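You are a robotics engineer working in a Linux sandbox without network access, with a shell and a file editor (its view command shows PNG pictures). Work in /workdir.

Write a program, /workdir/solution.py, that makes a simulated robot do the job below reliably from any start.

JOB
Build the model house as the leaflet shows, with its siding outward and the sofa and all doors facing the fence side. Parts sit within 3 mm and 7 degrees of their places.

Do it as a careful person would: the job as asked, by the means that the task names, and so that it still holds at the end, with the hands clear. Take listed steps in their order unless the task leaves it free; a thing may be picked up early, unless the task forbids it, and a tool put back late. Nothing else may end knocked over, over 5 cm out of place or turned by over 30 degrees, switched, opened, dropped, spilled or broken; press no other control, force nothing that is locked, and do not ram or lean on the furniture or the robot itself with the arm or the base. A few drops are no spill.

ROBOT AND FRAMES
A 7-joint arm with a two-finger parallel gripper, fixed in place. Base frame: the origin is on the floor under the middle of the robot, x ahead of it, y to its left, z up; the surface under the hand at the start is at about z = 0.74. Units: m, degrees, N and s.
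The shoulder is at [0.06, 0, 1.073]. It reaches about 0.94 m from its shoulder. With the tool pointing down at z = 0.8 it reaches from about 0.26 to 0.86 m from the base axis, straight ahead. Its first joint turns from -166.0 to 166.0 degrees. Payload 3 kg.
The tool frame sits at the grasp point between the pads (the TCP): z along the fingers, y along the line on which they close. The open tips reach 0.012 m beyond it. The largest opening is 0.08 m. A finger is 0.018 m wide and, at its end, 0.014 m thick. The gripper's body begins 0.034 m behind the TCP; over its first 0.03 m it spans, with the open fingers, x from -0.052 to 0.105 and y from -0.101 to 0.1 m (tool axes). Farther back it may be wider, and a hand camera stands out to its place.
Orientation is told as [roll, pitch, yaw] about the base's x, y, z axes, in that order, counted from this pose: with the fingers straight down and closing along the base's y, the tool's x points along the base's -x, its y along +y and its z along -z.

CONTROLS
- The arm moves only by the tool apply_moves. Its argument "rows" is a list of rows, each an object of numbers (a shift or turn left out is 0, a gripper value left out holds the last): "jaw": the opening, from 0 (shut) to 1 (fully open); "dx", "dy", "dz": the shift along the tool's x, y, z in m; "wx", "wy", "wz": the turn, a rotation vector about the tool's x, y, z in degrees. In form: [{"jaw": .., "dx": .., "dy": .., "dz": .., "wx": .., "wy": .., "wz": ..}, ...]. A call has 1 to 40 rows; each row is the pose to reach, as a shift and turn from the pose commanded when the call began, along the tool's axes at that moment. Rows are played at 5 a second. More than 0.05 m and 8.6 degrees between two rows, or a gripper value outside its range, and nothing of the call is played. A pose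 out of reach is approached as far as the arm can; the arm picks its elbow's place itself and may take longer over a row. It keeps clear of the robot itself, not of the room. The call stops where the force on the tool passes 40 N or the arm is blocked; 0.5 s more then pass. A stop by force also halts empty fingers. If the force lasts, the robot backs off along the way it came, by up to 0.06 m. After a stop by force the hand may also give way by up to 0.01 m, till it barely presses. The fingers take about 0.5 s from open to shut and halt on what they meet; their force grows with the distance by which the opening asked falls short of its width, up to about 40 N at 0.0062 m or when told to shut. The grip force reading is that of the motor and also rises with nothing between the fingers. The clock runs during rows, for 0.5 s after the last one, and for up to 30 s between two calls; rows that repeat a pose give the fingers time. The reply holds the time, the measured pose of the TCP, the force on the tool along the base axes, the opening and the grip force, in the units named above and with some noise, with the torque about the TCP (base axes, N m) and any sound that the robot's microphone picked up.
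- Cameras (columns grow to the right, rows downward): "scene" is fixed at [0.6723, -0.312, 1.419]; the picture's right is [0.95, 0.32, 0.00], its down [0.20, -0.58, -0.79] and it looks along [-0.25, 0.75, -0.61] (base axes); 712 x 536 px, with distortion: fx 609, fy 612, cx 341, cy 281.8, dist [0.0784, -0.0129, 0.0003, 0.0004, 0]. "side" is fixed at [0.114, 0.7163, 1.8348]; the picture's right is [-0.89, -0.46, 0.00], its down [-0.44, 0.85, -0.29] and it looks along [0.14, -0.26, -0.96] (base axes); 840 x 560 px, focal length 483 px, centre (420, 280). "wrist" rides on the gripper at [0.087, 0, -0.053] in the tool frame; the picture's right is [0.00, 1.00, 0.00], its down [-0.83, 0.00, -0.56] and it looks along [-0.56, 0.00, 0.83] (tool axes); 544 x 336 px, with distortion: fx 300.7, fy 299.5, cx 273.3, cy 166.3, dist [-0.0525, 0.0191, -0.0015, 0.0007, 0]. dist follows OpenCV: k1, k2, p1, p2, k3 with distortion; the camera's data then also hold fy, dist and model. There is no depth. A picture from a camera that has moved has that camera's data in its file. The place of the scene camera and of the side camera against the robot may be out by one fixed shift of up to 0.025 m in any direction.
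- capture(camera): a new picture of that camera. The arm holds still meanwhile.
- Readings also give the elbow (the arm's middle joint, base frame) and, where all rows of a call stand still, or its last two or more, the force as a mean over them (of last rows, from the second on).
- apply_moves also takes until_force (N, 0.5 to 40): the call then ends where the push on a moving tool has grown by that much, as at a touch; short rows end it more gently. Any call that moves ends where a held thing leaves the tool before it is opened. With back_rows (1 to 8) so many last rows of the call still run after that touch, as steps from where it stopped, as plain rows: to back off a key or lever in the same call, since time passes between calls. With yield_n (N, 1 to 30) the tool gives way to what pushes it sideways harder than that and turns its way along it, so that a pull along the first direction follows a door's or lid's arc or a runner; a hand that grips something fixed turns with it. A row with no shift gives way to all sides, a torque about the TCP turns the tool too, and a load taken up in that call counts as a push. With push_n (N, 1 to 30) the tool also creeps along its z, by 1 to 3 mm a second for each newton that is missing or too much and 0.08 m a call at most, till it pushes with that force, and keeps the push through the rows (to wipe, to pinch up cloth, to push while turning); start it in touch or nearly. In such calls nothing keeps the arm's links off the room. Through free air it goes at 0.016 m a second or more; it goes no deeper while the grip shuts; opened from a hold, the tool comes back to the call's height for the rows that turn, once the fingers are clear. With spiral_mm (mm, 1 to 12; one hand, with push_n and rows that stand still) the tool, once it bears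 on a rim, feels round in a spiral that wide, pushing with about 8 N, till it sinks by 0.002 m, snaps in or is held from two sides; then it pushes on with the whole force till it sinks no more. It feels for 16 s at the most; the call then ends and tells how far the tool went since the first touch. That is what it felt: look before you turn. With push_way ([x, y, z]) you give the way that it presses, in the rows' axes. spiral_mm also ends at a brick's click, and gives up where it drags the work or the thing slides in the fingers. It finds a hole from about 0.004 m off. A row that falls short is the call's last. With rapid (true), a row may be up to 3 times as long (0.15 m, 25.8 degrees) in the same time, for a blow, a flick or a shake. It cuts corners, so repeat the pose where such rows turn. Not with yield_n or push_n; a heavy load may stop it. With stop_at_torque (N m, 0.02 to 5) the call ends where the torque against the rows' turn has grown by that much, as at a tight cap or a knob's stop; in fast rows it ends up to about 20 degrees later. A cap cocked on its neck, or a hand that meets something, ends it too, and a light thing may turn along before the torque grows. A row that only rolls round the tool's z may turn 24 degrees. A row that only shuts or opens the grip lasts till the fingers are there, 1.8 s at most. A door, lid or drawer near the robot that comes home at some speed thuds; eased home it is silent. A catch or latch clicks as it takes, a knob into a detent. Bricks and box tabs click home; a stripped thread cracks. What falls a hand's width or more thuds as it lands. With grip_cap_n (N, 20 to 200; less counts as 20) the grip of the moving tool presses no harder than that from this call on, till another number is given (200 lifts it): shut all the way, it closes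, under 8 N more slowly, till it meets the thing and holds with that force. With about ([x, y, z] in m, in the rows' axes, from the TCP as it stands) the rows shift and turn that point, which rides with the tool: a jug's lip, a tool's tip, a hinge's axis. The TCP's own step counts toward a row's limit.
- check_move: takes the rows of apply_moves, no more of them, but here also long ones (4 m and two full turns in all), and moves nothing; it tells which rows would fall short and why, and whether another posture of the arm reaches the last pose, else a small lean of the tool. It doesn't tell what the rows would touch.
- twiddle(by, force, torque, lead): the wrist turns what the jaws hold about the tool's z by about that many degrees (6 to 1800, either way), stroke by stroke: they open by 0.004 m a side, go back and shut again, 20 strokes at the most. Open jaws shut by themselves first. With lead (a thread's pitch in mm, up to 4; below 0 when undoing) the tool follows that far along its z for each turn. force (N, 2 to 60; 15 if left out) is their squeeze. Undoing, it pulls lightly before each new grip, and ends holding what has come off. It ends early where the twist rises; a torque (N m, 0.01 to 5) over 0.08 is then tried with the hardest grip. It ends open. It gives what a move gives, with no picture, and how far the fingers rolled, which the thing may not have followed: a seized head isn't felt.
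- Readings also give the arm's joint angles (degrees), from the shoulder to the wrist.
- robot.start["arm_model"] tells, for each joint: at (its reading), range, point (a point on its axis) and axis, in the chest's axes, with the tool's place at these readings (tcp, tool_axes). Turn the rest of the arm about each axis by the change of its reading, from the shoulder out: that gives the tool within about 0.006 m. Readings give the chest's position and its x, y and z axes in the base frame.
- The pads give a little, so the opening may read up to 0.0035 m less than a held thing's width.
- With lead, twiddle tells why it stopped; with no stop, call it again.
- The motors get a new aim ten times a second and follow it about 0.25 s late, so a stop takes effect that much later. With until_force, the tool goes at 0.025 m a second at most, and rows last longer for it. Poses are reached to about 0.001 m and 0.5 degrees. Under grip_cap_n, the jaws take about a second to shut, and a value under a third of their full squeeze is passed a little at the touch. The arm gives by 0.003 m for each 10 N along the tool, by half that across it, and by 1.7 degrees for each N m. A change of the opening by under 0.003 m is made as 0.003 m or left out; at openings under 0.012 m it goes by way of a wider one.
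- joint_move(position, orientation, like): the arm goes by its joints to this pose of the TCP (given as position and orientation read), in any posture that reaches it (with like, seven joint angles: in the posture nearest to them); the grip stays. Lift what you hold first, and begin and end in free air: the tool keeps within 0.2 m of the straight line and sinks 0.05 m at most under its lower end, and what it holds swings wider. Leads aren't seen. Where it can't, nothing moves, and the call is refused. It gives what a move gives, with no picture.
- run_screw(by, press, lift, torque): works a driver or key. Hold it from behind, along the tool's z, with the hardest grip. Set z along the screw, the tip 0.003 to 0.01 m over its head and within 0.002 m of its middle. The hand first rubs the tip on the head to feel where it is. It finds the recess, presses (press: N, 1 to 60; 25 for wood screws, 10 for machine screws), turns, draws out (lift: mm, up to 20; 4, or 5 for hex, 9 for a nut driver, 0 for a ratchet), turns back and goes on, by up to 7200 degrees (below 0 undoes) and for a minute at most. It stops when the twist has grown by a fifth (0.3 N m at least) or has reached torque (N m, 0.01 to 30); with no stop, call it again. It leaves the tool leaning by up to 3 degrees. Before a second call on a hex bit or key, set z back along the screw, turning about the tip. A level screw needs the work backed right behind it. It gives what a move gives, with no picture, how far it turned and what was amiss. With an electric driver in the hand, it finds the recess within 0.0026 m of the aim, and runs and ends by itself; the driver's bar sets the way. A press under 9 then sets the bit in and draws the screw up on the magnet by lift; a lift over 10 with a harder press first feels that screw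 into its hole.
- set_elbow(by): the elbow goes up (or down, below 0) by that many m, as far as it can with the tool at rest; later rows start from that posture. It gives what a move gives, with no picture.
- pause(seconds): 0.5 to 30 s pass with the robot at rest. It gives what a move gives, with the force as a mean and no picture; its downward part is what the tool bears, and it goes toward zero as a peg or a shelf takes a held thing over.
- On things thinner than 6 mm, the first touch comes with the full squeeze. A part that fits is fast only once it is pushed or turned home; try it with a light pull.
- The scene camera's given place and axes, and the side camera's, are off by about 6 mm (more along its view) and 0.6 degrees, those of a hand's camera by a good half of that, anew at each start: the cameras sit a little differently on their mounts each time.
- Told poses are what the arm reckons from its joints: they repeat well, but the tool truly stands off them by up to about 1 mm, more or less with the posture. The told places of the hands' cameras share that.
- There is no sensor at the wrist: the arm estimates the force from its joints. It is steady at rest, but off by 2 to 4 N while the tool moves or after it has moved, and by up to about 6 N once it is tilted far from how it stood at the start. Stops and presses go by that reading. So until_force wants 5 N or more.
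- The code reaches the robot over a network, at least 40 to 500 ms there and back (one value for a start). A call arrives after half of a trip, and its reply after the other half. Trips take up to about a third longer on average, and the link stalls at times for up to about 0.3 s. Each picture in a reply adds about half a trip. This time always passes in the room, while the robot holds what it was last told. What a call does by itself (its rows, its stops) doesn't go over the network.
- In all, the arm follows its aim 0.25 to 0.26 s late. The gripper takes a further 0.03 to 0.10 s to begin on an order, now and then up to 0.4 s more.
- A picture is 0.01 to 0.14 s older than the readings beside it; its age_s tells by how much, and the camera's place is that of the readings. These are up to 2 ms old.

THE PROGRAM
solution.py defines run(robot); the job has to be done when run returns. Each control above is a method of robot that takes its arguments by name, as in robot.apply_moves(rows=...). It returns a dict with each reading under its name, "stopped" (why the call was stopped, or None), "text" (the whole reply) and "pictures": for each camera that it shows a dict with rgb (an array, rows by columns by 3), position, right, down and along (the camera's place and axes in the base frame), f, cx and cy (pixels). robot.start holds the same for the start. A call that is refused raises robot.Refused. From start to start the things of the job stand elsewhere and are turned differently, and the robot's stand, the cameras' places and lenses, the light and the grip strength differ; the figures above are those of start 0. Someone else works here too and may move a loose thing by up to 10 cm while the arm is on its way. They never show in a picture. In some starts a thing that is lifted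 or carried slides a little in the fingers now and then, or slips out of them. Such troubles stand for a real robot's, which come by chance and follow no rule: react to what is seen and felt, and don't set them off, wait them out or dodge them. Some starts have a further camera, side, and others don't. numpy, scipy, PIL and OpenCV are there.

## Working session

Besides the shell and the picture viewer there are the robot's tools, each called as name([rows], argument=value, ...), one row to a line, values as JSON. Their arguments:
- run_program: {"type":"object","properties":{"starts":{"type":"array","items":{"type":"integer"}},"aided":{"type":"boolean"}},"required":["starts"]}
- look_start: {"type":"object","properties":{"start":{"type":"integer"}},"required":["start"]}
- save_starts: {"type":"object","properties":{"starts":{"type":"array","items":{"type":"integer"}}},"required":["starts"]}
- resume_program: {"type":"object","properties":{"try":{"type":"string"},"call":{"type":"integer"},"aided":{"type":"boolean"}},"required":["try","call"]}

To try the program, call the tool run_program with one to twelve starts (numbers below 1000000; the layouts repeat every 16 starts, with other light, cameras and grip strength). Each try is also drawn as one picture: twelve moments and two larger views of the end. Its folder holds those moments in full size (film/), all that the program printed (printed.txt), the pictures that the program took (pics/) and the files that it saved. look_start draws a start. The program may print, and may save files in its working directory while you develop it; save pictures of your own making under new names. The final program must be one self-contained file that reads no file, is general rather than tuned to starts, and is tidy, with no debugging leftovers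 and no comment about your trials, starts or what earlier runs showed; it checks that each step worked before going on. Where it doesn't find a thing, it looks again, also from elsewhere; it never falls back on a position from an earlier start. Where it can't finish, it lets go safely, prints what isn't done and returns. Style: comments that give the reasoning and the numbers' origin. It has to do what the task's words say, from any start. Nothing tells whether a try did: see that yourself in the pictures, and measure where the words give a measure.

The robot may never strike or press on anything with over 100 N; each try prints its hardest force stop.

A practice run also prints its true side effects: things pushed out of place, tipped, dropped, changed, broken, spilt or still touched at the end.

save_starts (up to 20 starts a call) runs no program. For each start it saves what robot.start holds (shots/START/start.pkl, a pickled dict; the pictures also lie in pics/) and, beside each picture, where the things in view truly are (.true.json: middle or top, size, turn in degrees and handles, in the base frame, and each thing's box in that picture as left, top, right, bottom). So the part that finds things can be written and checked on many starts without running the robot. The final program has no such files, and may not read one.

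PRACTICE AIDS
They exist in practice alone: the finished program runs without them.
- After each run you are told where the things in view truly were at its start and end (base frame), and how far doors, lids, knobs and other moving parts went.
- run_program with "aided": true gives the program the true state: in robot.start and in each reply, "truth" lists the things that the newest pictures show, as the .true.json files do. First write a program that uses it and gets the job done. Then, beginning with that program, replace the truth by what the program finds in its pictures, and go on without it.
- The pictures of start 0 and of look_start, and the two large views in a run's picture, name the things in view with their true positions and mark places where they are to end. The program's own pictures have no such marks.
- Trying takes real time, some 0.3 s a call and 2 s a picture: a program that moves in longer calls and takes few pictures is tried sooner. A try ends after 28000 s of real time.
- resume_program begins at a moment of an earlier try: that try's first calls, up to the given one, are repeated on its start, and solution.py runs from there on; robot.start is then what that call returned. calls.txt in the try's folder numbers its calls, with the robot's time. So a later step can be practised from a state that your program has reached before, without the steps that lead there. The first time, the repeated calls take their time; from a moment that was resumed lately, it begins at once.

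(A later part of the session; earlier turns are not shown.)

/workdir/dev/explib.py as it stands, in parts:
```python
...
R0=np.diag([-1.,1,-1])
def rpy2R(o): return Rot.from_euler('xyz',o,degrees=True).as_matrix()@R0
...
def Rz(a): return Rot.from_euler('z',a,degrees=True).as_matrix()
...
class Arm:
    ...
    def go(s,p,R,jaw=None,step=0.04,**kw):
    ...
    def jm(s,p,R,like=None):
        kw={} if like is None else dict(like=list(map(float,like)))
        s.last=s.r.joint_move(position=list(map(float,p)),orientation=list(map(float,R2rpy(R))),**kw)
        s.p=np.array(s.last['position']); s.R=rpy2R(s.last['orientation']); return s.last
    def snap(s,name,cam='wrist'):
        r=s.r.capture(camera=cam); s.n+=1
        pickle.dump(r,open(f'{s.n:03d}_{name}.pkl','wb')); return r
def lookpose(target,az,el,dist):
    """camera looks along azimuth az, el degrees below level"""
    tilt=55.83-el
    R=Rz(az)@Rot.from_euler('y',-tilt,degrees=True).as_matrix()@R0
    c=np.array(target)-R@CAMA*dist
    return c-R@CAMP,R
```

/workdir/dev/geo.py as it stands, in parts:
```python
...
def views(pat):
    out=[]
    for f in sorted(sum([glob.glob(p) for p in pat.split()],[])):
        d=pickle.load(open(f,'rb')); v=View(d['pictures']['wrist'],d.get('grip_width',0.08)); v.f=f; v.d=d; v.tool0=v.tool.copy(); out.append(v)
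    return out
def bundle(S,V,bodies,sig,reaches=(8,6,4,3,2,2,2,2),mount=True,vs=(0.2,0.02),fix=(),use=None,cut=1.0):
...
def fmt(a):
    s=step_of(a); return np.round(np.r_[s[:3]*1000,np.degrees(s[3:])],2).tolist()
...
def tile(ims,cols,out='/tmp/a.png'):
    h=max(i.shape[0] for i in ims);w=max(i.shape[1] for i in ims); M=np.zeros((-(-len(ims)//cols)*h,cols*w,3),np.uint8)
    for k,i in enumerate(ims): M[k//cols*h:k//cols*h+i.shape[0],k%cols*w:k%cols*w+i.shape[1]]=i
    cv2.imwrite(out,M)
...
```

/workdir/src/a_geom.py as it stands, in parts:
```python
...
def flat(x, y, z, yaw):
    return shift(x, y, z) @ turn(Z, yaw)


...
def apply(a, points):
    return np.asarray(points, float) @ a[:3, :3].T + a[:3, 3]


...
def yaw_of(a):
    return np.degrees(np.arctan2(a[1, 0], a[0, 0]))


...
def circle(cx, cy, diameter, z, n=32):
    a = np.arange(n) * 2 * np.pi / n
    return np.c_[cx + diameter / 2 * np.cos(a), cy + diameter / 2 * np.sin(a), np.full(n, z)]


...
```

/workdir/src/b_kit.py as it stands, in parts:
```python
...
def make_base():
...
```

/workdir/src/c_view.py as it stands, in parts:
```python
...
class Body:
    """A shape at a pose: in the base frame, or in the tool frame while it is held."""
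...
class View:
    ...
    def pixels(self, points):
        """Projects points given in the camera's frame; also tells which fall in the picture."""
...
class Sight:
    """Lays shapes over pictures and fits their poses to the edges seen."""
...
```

View /tmp/a.png

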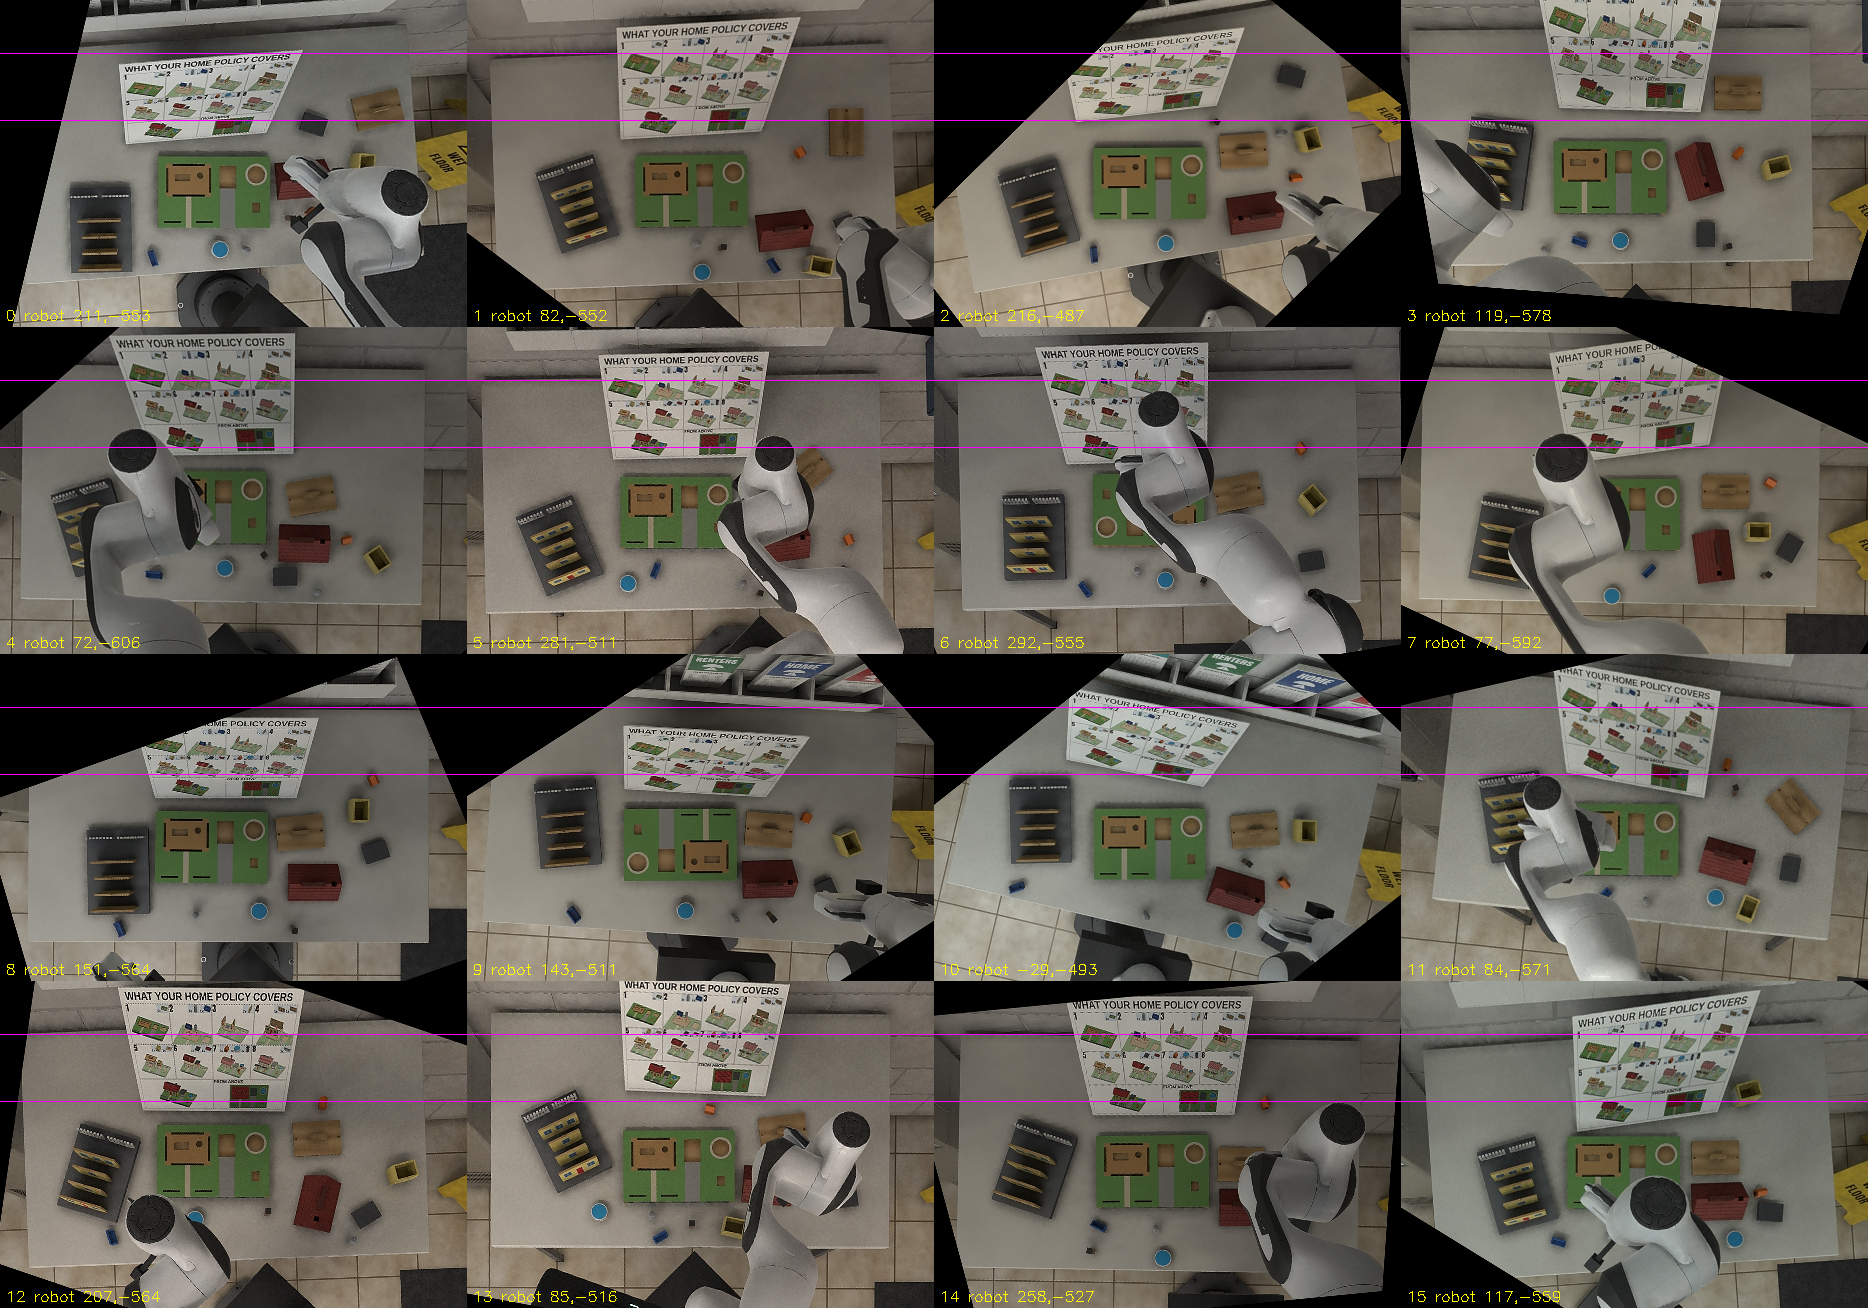

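```bash
cd /workdir
cat dev/explib.py > solution.py; cat >> solution.py <<'E'
def run(robot):
    a=Arm(robot)
    T={t['name']:t for t in robot.start['truth']}
    b=T['garden base']; c=np.array(b['centre']); yaw=b['yaw']
    B=lambda x,y,z: c+Rz(yaw)@[x,y,0]+[0,0,z-0.01]
    for rows in ([dict(dx=-0.2),dict(dx=-0.7),dict(dx=-0.2)],[dict(wz=90),dict(wz=170)],[dict(dz=0.1)],[dict(dx=0.15,dz=0.2),dict(dx=0.3,dz=0.2)]):
        print(robot.check_move(rows=rows))
    R=Rz(yaw+90)@R0
    def pr(tag,r):
        print(tag,r['t'],np.round((np.array(r['position'])-a.p)*1000,1),np.round(Rot.from_matrix(rpy2R(r['orientation'])@a.R.T).as_rotvec(degrees=True),2),r['ft_force'],r.get('mean force'))
    pr('go',a.go(B(-0.05,0,0.15),R)); pr('pause',robot.pause(seconds=0.5)); pr('pause',robot.pause(seconds=1))
    for d in ([0.3,0,0],[0.3,0,0],[-0.3,0,0],[0,0.3,0],[0,-0.3,0],[0,0,-0.3],[0,0,-20],[0,0,20]):
        pr(str(d),a.go(a.p+np.array(d)/1000,a.R))
    for w in (0.2,0.2,-0.2,-0.2,30,-30): pr('yaw%s'%w,a.go(a.p,Rz(w)@a.R))
    for j in (1,0.75,0.5,0.25,0.1,0.05):
        r=a.go(a.p,a.R,jaw=j); d=robot.capture(camera='wrist'); d['grip_width']=r['grip_width']; print(j,r['grip_width'],r['t']); pickle.dump(d,open('f%03d.pkl'%(j*100),'wb'))
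    a.go(a.p,a.R,jaw=1)
    for k,(x,y,az,el,d) in enumerate([(0,0,90,85,.25),(-.05,0,0,60,.2),(.05,0,180,60,.2),(0,0,270,56,.2),(0,0,90,45,.22),(0,0,135,75,.18),(0,0,45,75,.18)]):
        p,R=lookpose(B(x,y,0.02),yaw+az,el,d)
        try: a.jm(np.r_[p[:2],1.0],R); a.go(p,R); robot.pause(seconds=0.5); a.snap('cal')
        except robot.Refused as e: print('ref')
    R=Rz(yaw+90)@R0; a.go(np.r_[a.p[:2],1.0],a.R); a.jm(B(0.04,0.045,0.25),R); a.go(a.p,R,jaw=0)
    for n,x,y in (('lawn',0.04,-0.03),('garage',0.04,0.045),('pool',0.124,0.052),('sofa',-0.093,0.043)):
        Rr=Rz(90)@R if n=='sofa' else R
        a.go(B(x,y,0.05),Rr); a.go(B(x,y,0.036),Rr); p0=a.p.copy()
        r=robot.apply_moves(rows=[dict(dz=0.001*k) for k in range(1,18)],until_force=5); print(n,r['stopped'],r['position'],r['ft_force'],r['t'])
        r=robot.pause(seconds=0.5); print(r['position'],r['ft_force'],r.get('mean force'))
        r=robot.apply_moves(rows=[dict(dz=-0.02)]); print(r['position'],r['ft_force']); a.p=np.array(r['position']); a.R=rpy2R(r['orientation'])
    print(r.keys())
E
```

```text
(no output)
```

run_program(starts=[10], aided=true)

```text
start 10: the program ran to its end; ended at 104 s after 85 calls; force stops 0; side effects: none; picture: runs/007_start10/film.png
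truly, at the start (base frame, m): garden base middle [0.487, 0.083, 0.75], turned -77.0 degrees; end wall middle [0.422, 0.399, 0.789], turned -76.0 degrees; end wall middle [0.466, 0.41, 0.789], turned -76.0 degrees; window wall middle [0.51, 0.422, 0.785], turned -76.0 degrees; door wall middle [0.379, 0.388, 0.785], turned -76.0 degrees; fence panel middle [0.564, 0.482, 0.768], turned -76.0 degrees; fence panel middle [0.587, 0.395, 0.768], turned -76.0 degrees; model sofa middle [0.269, 0.438, 0.753], turned 121.0 degrees; model water heater middle [0.28, 0.045, 0.763], turned 54.0 degrees; attic floor middle [0.597, -0.217, 0.753], turned -71.0 degrees; house roof middle [0.405, -0.204, 0.768], turned -94.0 degrees; chimney middle [0.499, -0.209, 0.761], turned -120.0 degrees; model garage middle [0.631, -0.353, 0.762], turned 102.0 degrees; garage roof middle [0.296, -0.351, 0.748], turned 163.0 degrees; model pool middle [0.295, -0.221, 0.75], turned 105.0 degrees; model doghouse middle [0.465, -0.335, 0.755], turned 141.0 degrees
truly, at the end (base frame, m): garden base middle [0.487, 0.083, 0.75], turned -77.0 degrees; end wall middle [0.422, 0.399, 0.789], turned -76.0 degrees; end wall middle [0.466, 0.41, 0.789], turned -76.0 degrees; window wall middle [0.51, 0.422, 0.785], turned -76.0 degrees; door wall middle [0.379, 0.388, 0.785], turned -76.0 degrees; fence panel middle [0.564, 0.482, 0.768], turned -76.0 degrees; fence panel middle [0.587, 0.395, 0.768], turned -76.0 degrees; model sofa middle [0.269, 0.438, 0.753], turned 121.0 degrees; model water heater middle [0.28, 0.045, 0.763], turned 54.0 degrees; attic floor middle [0.597, -0.217, 0.753], turned -71.0 degrees; house roof middle [0.405, -0.204, 0.768], turned -94.0 degrees; chimney middle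 [0.499, -0.209, 0.761], turned -120.0 degrees; model garage middle [0.631, -0.353, 0.762], turned 102.0 degrees; garage roof middle [0.296, -0.351, 0.748], turned 163.0 degrees; model pool middle [0.295, -0.221, 0.75], turned 105.0 degrees; model doghouse middle [0.465, -0.335, 0.755], turned 141.0 degrees
 -0.3  0.8] [-0.07 -0.12 -0.  ] [-0.7, -1.2, -0.3] None
[-0.3, 0, 0] 10.1 [ 0.6 -0.3 -0.1] [-0.07 -0.12 -0.  ] [-1.5, -1.3, 0.8] None
[0, 0.3, 0] 11.0 [ 0.7 -0.6 -0.1] [-0.07 -0.12 -0.  ] [-1.5, -1.2, 0.8] None
[0, -0.3, 0] 11.8 [ 0.6 -0.3 -0.1] [-0.07 -0.12 -0.  ] [-1.5, -1.2, 0.7] None
[0, 0, -0.3] 12.7 [ 0.6 -0.3  0.2] [-0.07 -0.12 -0.  ] [-1.5, -1.3, 0.8] None
[0, 0, -20] 13.5 [ 0.7 -0.2  0.6] [-0.07 -0.12 -0.  ] [0.1, -1.2, 2.0] None
[0, 0, 20] 14.4 [ 0.2 -0.5  0.4] [-0.07 -0.12 -0.  ] [0.7, -1.2, 1.0] None
yaw0.2 15.2 [ 0.3 -0.4  0.3] [-0.07 -0.12 -0.2 ] [0.7, -1.3, 1.2] None
yaw0.2 16.1 [ 0.3 -0.4  0.3] [-0.07 -0.12 -0.4 ] [0.7, -1.4, 1.2] None
yaw-0.2 16.9 [ 0.3 -0.4  0.3] [-0.07 -0.12 -0.2 ] [0.8, -1.3, 1.2] None
yaw-0.2 17.8 [ 0.3 -0.4  0.3] [-0.07 -0.12 -0.  ] [0.8, -1.3, 1.2] None
yaw30 19.5 [ 0.4 -0.5  0.3] [-0.   -0.14 -0.  ] [-0.7, -0.6, -0.8] None
yaw-30 20.9 [ 0.4 -0.5  0.3] [-0.07 -0.12 -0.  ] [-0.6, -0.4, -0.2] None
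1 0.08 21.8
0.75 0.06 23.0
0.5 0.04 24.4
0.25 0.0199 25.7
0.1 0.0079 26.9
0.05 0.004 28.5
lawn stopped in row 5: the force on the tool changed by as much as was asked; the commanded pose now lies on the row's line, as far along as the tool got [0.4668, 0.0368, 0.773] [0.2, -2.0, 2.3] 80.2
[0.4668, 0.0368, 0.773] [0.3, -1.9, 2.2] [0.18, -1.94, 2.28]
[0.4664, 0.0366, 0.7927] [-0.4, -1.5, -1.9]
garage stopped in row 11: the force on the tool changed by as much as was asked; the commanded pose now lies on the row's line, as far along as the tool got [0.5406, 0.0541, 0.768] [-0.4, -1.7, 2.0] 87.1
[0.5406, 0.0541, 0.768] [-0.1, -1.8, 1.9] [-0.23, -1.73, 1.88]
[0.54, 0.0537, 0.7879] [0.3, -2.2, -0.1]
pool stopped in row 12: the force on the tool changed by as much as was asked; the commanded pose now lies on the row's line, as far along as the tool got [0.5661, -0.026, 0.768] [0.5, -1.7, 2.4] 94.1
[0.5661, -0.026, 0.768] [0.7, -1.6, 2.2] [0.75, -1.65, 2.26]
[0.5654, -0.0256, 0.7881] [0.2, 1.0, -0.2]
sofa stopped in row 6: the force on the tool changed by as much as was asked; the commanded pose now lies on the row's line, as far along as the tool got [0.5091, 0.1835, 0.773] [0.0, -0.2, 0.2] 102.0
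[0.5091, 0.1835, 0.773] [0.1, -0.3, 0.0] [-0.05, -0.31, 0.19]
[0.5089, 0.1831, 0.7928] [0.6, 0.0, 0.1]
dict_keys(['stopped', 'text', 't', 'position', 'orientation', 'ft_force', 'moment', 'grip_width', 'gripper_force', 'joint angles', 'elbow', "joints allow a turn about the tool's z of", 'chest position', 'chest axes', 'truth', 'pictures'])
```

```bash
cd /workdir; head -32 runs/007_start10/printed.txt | cut -c1-600
```

```text
{'stopped': None, 'text': 'would fall short: row 2, 3 (row 2: the arm is stretched; short by 0.334 m and 0.0 degrees; another posture of the arm reaches the last pose)', 'would fall short': 'row 2, 3 (row 2: the arm is stretched; short by 0.334 m and 0.0 degrees; another posture of the arm reaches the last pose)', 'truth': [{'name': 'garden base', 'centre': [0.487, 0.083, 0.75], 'size': [0.33, 0.21, 0.02], 'yaw': -77.0, 'tilt': 0, 'foot_top_z': [0.74, 0.76]}, {'name': 'end wall', 'centre': [0.422, 0.399, 0.789], 'size': [0.096, 0.006, 0.078], 'yaw': -76.0, 'tilt': 0, 'foot_top_z': [0.75, 0.827
{'stopped': None, 'text': 'every row is in reach', 'every row is in reach': '', 'truth': [{'name': 'garden base', 'centre': [0.487, 0.083, 0.75], 'size': [0.33, 0.21, 0.02], 'yaw': -77.0, 'tilt': 0, 'foot_top_z': [0.74, 0.76]}, {'name': 'end wall', 'centre': [0.422, 0.399, 0.789], 'size': [0.096, 0.006, 0.078], 'yaw': -76.0, 'tilt': 0, 'foot_top_z': [0.75, 0.827]}, {'name': 'end wall', 'centre': [0.466, 0.41, 0.789], 'size': [0.096, 0.006, 0.078], 'yaw': -76.0, 'tilt': 0, 'foot_top_z': [0.75, 0.827]}, {'name': 'window wall', 'centre': [0.51, 0.422, 0.785], 'size': [0.119, 0.006, 0.07], 'yaw': 
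{'stopped': None, 'text': 'every row is in reach', 'every row is in reach': '', 'truth': [{'name': 'garden base', 'centre': [0.487, 0.083, 0.75], 'size': [0.33, 0.21, 0.02], 'yaw': -77.0, 'tilt': 0, 'foot_top_z': [0.74, 0.76]}, {'name': 'end wall', 'centre': [0.422, 0.399, 0.789], 'size': [0.096, 0.006, 0.078], 'yaw': -76.0, 'tilt': 0, 'foot_top_z': [0.75, 0.827]}, {'name': 'end wall', 'centre': [0.466, 0.41, 0.789], 'size': [0.096, 0.006, 0.078], 'yaw': -76.0, 'tilt': 0, 'foot_top_z': [0.75, 0.827]}, {'name': 'window wall', 'centre': [0.51, 0.422, 0.785], 'size': [0.119, 0.006, 0.07], 'yaw': 
{'stopped': None, 'text': 'would fall short: row 2 (row 2: joint 4 at its end (1 is at the shoulder); short by 0.088 m and 0.0 degrees; another posture of the arm reaches the last pose)', 'would fall short': 'row 2 (row 2: joint 4 at its end (1 is at the shoulder); short by 0.088 m and 0.0 degrees; another posture of the arm reaches the last pose)', 'truth': [{'name': 'garden base', 'centre': [0.487, 0.083, 0.75], 'size': [0.33, 0.21, 0.02], 'yaw': -77.0, 'tilt': 0, 'foot_top_z': [0.74, 0.76]}, {'name': 'end wall', 'centre': [0.422, 0.399, 0.789], 'size': [0.096, 0.006, 0.078], 'yaw': -76.0, '
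go 4.0 [ 0.9 -0.4  0.8] [-0.07 -0.12 -0.  ] [-0.6, -1.3, -0.3] None
pause 5.1 [ 0.8 -0.3  0.7] [-0.07 -0.12 -0.  ] [-0.6, -1.3, -0.3] [-0.61, -1.32, -0.31]
pause 6.8 [ 0.8 -0.3  0.8] [-0.07 -0.12 -0.  ] [-0.6, -1.3, -0.3] [-0.63, -1.32, -0.33]
[0.3, 0, 0] 8.4 [ 0.5 -0.3  0.7] [-0.07 -0.12 -0.  ] [-0.7, -1.3, -0.4] None
[0.3, 0, 0] 9.3 [ 0.2 -0.3  0.8] [-0.07 -0.12 -0.  ] [-0.7, -1.2, -0.3] None
[-0.3, 0, 0] 10.1 [ 0.6 -0.3 -0.1] [-0.07 -0.12 -0.  ] [-1.5, -1.3, 0.8] None
[0, 0.3, 0] 11.0 [ 0.7 -0.6 -0.1] [-0.07 -0.12 -0.  ] [-1.5, -1.2, 0.8] None
[0, -0.3, 0] 11.8 [ 0.6 -0.3 -0.1] [-0.07 -0.12 -0.  ] [-1.5, -1.2, 0.7] None
[0, 0, -0.3] 12.7 [ 0.6 -0.3  0.2] [-0.07 -0.12 -0.  ] [-1.5, -1.3, 0.8] None
[0, 0, -20] 13.5 [ 0.7 -0.2  0.6] [-0.07 -0.12 -0.  ] [0.1, -1.2, 2.0] None
[0, 0, 20] 14.4 [ 0.2 -0.5  0.4] [-0.07 -0.12 -0.  ] [0.7, -1.2, 1.0] None
yaw0.2 15.2 [ 0.3 -0.4  0.3] [-0.07 -0.12 -0.2 ] [0.7, -1.3, 1.2] None
yaw0.2 16.1 [ 0.3 -0.4  0.3] [-0.07 -0.12 -0.4 ] [0.7, -1.4, 1.2] None
yaw-0.2 16.9 [ 0.3 -0.4  0.3] [-0.07 -0.12 -0.2 ] [0.8, -1.3, 1.2] None
yaw-0.2 17.8 [ 0.3 -0.4  0.3] [-0.07 -0.12 -0.  ] [0.8, -1.3, 1.2] None
yaw30 19.5 [ 0.4 -0.5  0.3] [-0.   -0.14 -0.  ] [-0.7, -0.6, -0.8] None
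yaw-30 20.9 [ 0.4 -0.5  0.3] [-0.07 -0.12 -0.  ] [-0.6, -0.4, -0.2] None
1 0.08 21.8
0.75 0.06 23.0
0.5 0.04 24.4
0.25 0.0199 25.7
0.1 0.0079 26.9
0.05 0.004 28.5
lawn stopped in row 5: the force on the tool changed by as much as was asked; the commanded pose now lies on the row's line, as far along as the tool got [0.4668, 0.0368, 0.773] [0.2, -2.0, 2.3] 80.2
[0.4668, 0.0368, 0.773] [0.3, -1.9, 2.2] [0.18, -1.94, 2.28]
[0.4664, 0.0366, 0.7927] [-0.4, -1.5, -1.9]
garage stopped in row 11: the force on the tool changed by as much as was asked; the commanded pose now lies on the row's line, as far along as the tool got [0.5406, 0.0541, 0.768] [-0.4, -1.7, 2.0] 87.1
[0.5406, 0.0541, 0.768] [-0.1, -1.8, 1.9] [-0.23, -1.73, 1.88]
```

```bash
cd /workdir
cat > /tmp/t.py <<'E'
exec(open('dev/geo.py').read())
S=Sight(); V=views('runs/005_start10/*base.pkl runs/007_start10/*cal.pkl')
B=Body('base',make_base(),flat(0.4874,0.0824,0.76,-76.57))
rec=bundle(S,V,[B],[(5,5,3,.1,.1,2)],reaches=(6,4,4,3,3,3),vs=(0.3,0.03)); print(B.at[:3,3],yaw_of(B.at))
for v in V[8:]: print(fmt(inv(v.tool0)@v.tool))
F=views('runs/007_start10/f100.pkl runs/007_start10/f025.pkl'); ims=[]
for v in F:
    uv,_=v.pixels(apply(inv(S.mount),[[0,v.opening/2+0.005,0]])); x0,y0=int(uv[0,0]-50),240; sc=8
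    im=cv2.resize((255*(v.rgb[y0:336,x0:x0+100,::-1]/255)**0.5).astype(np.uint8),None,fx=sc,fy=sc,interpolation=cv2.INTER_CUBIC)
    for p in box(17.5,(0,8.5),(-7,11.5)):
        u,_=v.pixels(apply(inv(S.mount),[p*MM+[0,v.opening/2,0]])); u=((u[0]-[x0,y0]+.5)*sc).astype(int); cv2.circle(im,tuple(u),3,(255,0,255),-1); cv2.putText(im,str(p.tolist()),tuple(u+5),0,0.4,(0,255,255))
    ims.append(im)
tile(ims,2)
E
python3 /tmp/t.py
```

```text
n 14677 wmean 0.73 rms 0.244 mount [0.73, -2.2, 1.46, 0.04, 0.02, 0.05]
[0.48650454 0.08329325 0.75923016] -76.59778035203959
[0.19, -0.09, -0.09, 0.01, 0.01, -0.01]
[0.49, 0.49, -0.65, -0.01, 0.05, -0.0]
[-0.4, 0.15, -0.25, -0.01, 0.03, -0.01]
[0.14, 0.67, 0.21, -0.0, -0.03, 0.0]
[-0.08, 0.58, -0.09, -0.07, -0.06, -0.01]
[0.36, -0.14, 0.21, -0.01, 0.02, 0.01]
[0.06, 0.05, 0.12, 0.03, 0.01, 0.02]
```

View /tmp/a.png

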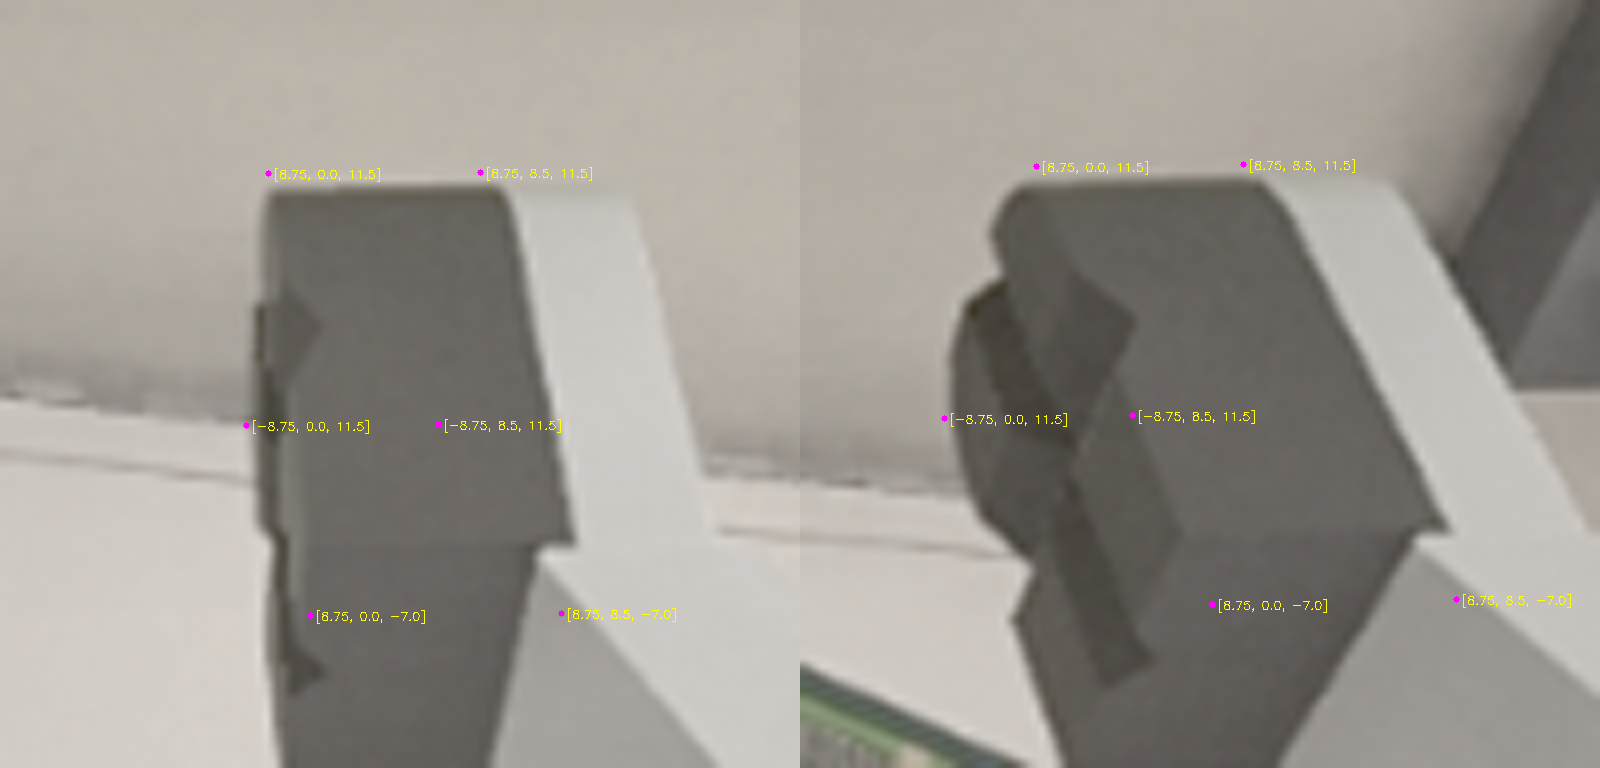

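```bash
cd /workdir; ls; wc -l src/* dev/*; cat src/a_geom.py
```

```text
dev
lay.py
pics
runs
shots
solution.py
src
start0
  197 src/a_geom.py
  165 src/b_kit.py
  135 src/c_view.py
   13 dev/crop.py
   39 dev/explib.py
   72 dev/geo.py
   17 dev/mont.py
  638 total
import itertools

import cv2
import numpy as np
from scipy import ndimage
from scipy.spatial import ConvexHull
from scipy.spatial.transform import Rotation

MM = 1e-3
X, Y, Z = np.eye(3)


# ---------------------------------------------------------------- poses
# A pose is a 4 x 4 matrix; lengths are in m and angles in degrees.

def pose(p=(0, 0, 0), rot=np.eye(3)):
    out = np.eye(4)
    out[:3, :3], out[:3, 3] = rot, p
    return out


def shift(x=0.0, y=0.0, z=0.0):
    return pose((x, y, z))


def turn(axis, degrees):
    return pose(rot=cv2.Rodrigues(unit(axis) * np.radians(degrees))[0])


def flat(x, y, z, yaw):
    return shift(x, y, z) @ turn(Z, yaw)


def inv(a):
    return pose(-a[:3, :3].T @ a[:3, 3], a[:3, :3].T)


def apply(a, points):
    return np.asarray(points, float) @ a[:3, :3].T + a[:3, 3]


def unit(v):
    v = np.asarray(v, float)
    return v / np.maximum(np.linalg.norm(v, axis=-1, keepdims=True), 1e-12)


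def yaw_of(a):
    return np.degrees(np.arctan2(a[1, 0], a[0, 0]))


def wrap(degrees, period=360.0):
    return (degrees + period / 2) % period - period / 2


def step_of(a):
    """A pose as six numbers: its shift and its rotation vector (radians)."""
    return np.r_[a[:3, 3], Rotation.from_matrix(a[:3, :3]).as_rotvec()]


def from_step(six):
    return pose(six[:3], cv2.Rodrigues(np.array(six[3:], float))[0])


def apart(a, b):
    """Distance and angle between two poses."""
    six = step_of(inv(a) @ b)
    return np.linalg.norm(six[:3]), np.degrees(np.linalg.norm(six[3:]))


def raised(a, height):
    return shift(z=height) @ a


# ---------------------------------------------------------------- shapes

def box(x, y, z):
    """The corners of a box; a single number is a width about zero."""
    spans = [(-s / 2, s / 2) if np.isscalar(s) else s for s in (x, y, z)]
    return np.array(list(itertools.product(*spans)), float)


def rect(cx, cy, wide, deep, z):
    return np.array([(cx + i * wide / 2, cy + j * deep / 2, z)
                     for i, j in ((-1, -1), (1, -1), (1, 1), (-1, 1))])


def circle(cx, cy, diameter, z, n=32):
    a = np.arange(n) * 2 * np.pi / n
    return np.c_[cx + diameter / 2 * np.cos(a), cy + diameter / 2 * np.sin(a), np.full(n, z)]


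def drum(diameter, z0, z1, n=32):
    return np.r_[circle(0, 0, diameter, z0, n), circle(0, 0, diameter, z1, n)]


def facets(corners):
    """The hull of some points and the distinct planes (n, d) that bound it."""
    hull = ConvexHull(corners)
    _, first, which = np.unique(np.round(hull.equations, 5) + 0.0, axis=0,
                                return_index=True, return_inverse=True)
    return hull, hull.equations[first], which.ravel()


class Shape:
    """What a thing looks like and what room it takes, given in mm.

    It is made of convex solids, which hide things and collide, of edges, which
    are looked for in pictures, and of spots whose paint is known.
    """
    EDGE_STEP = 1.0
    halo = 0.5 * MM   # how much larger it counts where it may hide another thing

    def __init__(self):
        self.solids, self.corners, self._lines, self._spots = [], [], [], []

    def line(self, a, b, n1, n2=None, bevel=0.0, rim_only=False):
        """An edge between faces with these normals; rim_only: seen as an outline alone."""
        self._lines.append((np.array(a, float), np.array(b, float), unit(n1),
                            unit(n1 if n2 is None else n2), bevel, rim_only))

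    def loop(self, points, normal):
        for a, b in zip(points, np.roll(points, -1, axis=0)):
            self.line(a, b, normal)

    def spots(self, points, normal, paint):
        self._spots += [(p, normal, paint) for p in np.reshape(points, (-1, 3))]

    def solid(self, corners, paint=None, bevel=0.0, edges=True, step=5.0):
        """edges: True, False, or a test of an edge's two ends."""
        corners = np.asarray(corners, float)
        hull, planes, which = facets(corners)
        self.solids.append(planes * [1, 1, 1, MM])
        self.corners.append(corners[hull.vertices] * MM)
        for i, beside in enumerate(hull.neighbors if edges else ()):
            for k, j in enumerate(beside):
                if which[i] < which[j]:
                    a, b = corners[np.delete(hull.simplices[i], k)]
                    n1, n2 = planes[which[i], :3], planes[which[j], :3]
                    if edges is True or edges(a, b):
                        self.line(a, b, n1, n2, bevel, rim_only=n1 @ n2 > 0.9)
        for i, plane in enumerate(planes if paint else ()):
            face = corners[np.unique(hull.simplices[which == i])]
            area = sum(np.linalg.norm(np.cross(*(t[1:] - t[0]))) / 2
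                       for t in corners[hull.simplices[which == i]])
            count = int(np.clip(round(area / step ** 2), 1, 40))
            mix = np.random.default_rng(i).dirichlet(np.full(len(face), 0.6), count)
            self.spots(0.75 * mix @ face + 0.25 * face.mean(0), plane[:3], paint)
        return self

    def finish(self):
        """Turns the edges into samples, each on the axis of its edge's rounding."""
        rows = []
        for index, (a, b, n1, n2, bevel, rim_only) in enumerate(self._lines):
            length = np.linalg.norm(b - a)
            n = max(1, int(round(length / self.EDGE_STEP)))
            inward = -bevel * (n1 + n2) / (1 + n1 @ n2)
            for s in (np.arange(n) + 0.5) / n:
                rows.append(np.r_[(a + s * (b - a) + inward) * MM, (b - a) / length, n1, n2,
                                  bevel * MM, rim_only, index])
        rows = np.reshape(rows, (-1, 15))
        self.points, self.along, self.n1, self.n2 = np.split(rows[:, :12], 4, axis=1)
        self.bevel, self.rim_only, self.line_of = rows[:, 12], rows[:, 13] > 0, rows[:, 14].astype(int)
        self.sharp = self.points + (self.n1 + self.n2) * (
            self.bevel / (1 + (self.n1 * self.n2).sum(1)))[:, None]
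        # Golden-ratio ranks: any leading share of them is spread evenly along an edge.
        self.rank = np.arange(len(rows)) * 0.6180339887 % 1
        self.spot_points = np.reshape([s[0] for s in self._spots], (-1, 3)) * MM
        self.spot_normals = np.reshape([s[1] for s in self._spots], (-1, 3)).astype(float)
        self.spot_paints = np.array([s[2] for s in self._spots])
        every = np.concatenate(self.corners)
        self.hull = every[ConvexHull(every).vertices]
        self.low, self.high = every.min(0), every.max(0)
        self.middle = (self.low + self.high) / 2
        self.radius = np.linalg.norm(every - self.middle, axis=1).max()
        return self

    def hides(self, eye, points, grow):
        """Which sight lines from the eye to the points pass through a solid (own frame)."""
        out = np.zeros(len(points), bool)
        rays = points - eye
        reach = np.clip(rays @ (self.middle - eye) / (rays * rays).sum(1), 0, 1)
        near = np.flatnonzero(np.linalg.norm(eye + reach[:, None] * rays - self.middle, axis=1)
                              < self.radius + abs(grow))
        if len(near):
            rays = rays[near]
            for planes in self.solids:
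                start = planes[:, :3] @ eye + planes[:, 3] - grow
                rate = rays @ planes[:, :3].T
                at = -start / np.where(np.abs(rate) < 1e-12, 1e-12, rate)
                enter = np.where(rate < 0, at, 0).max(1)
                leave = np.where(rate >= 0, at, 1).min(1)
                out[near] |= np.maximum(enter, 0) < np.minimum(leave, 1)
        return out

    def clearance(self, points):
        """How far points (own frame) are outside; a lower bound that is exact over faces."""
        return np.min([(points @ p[:, :3].T + p[:, 3]).max(1) for p in self.solids], axis=0)
```

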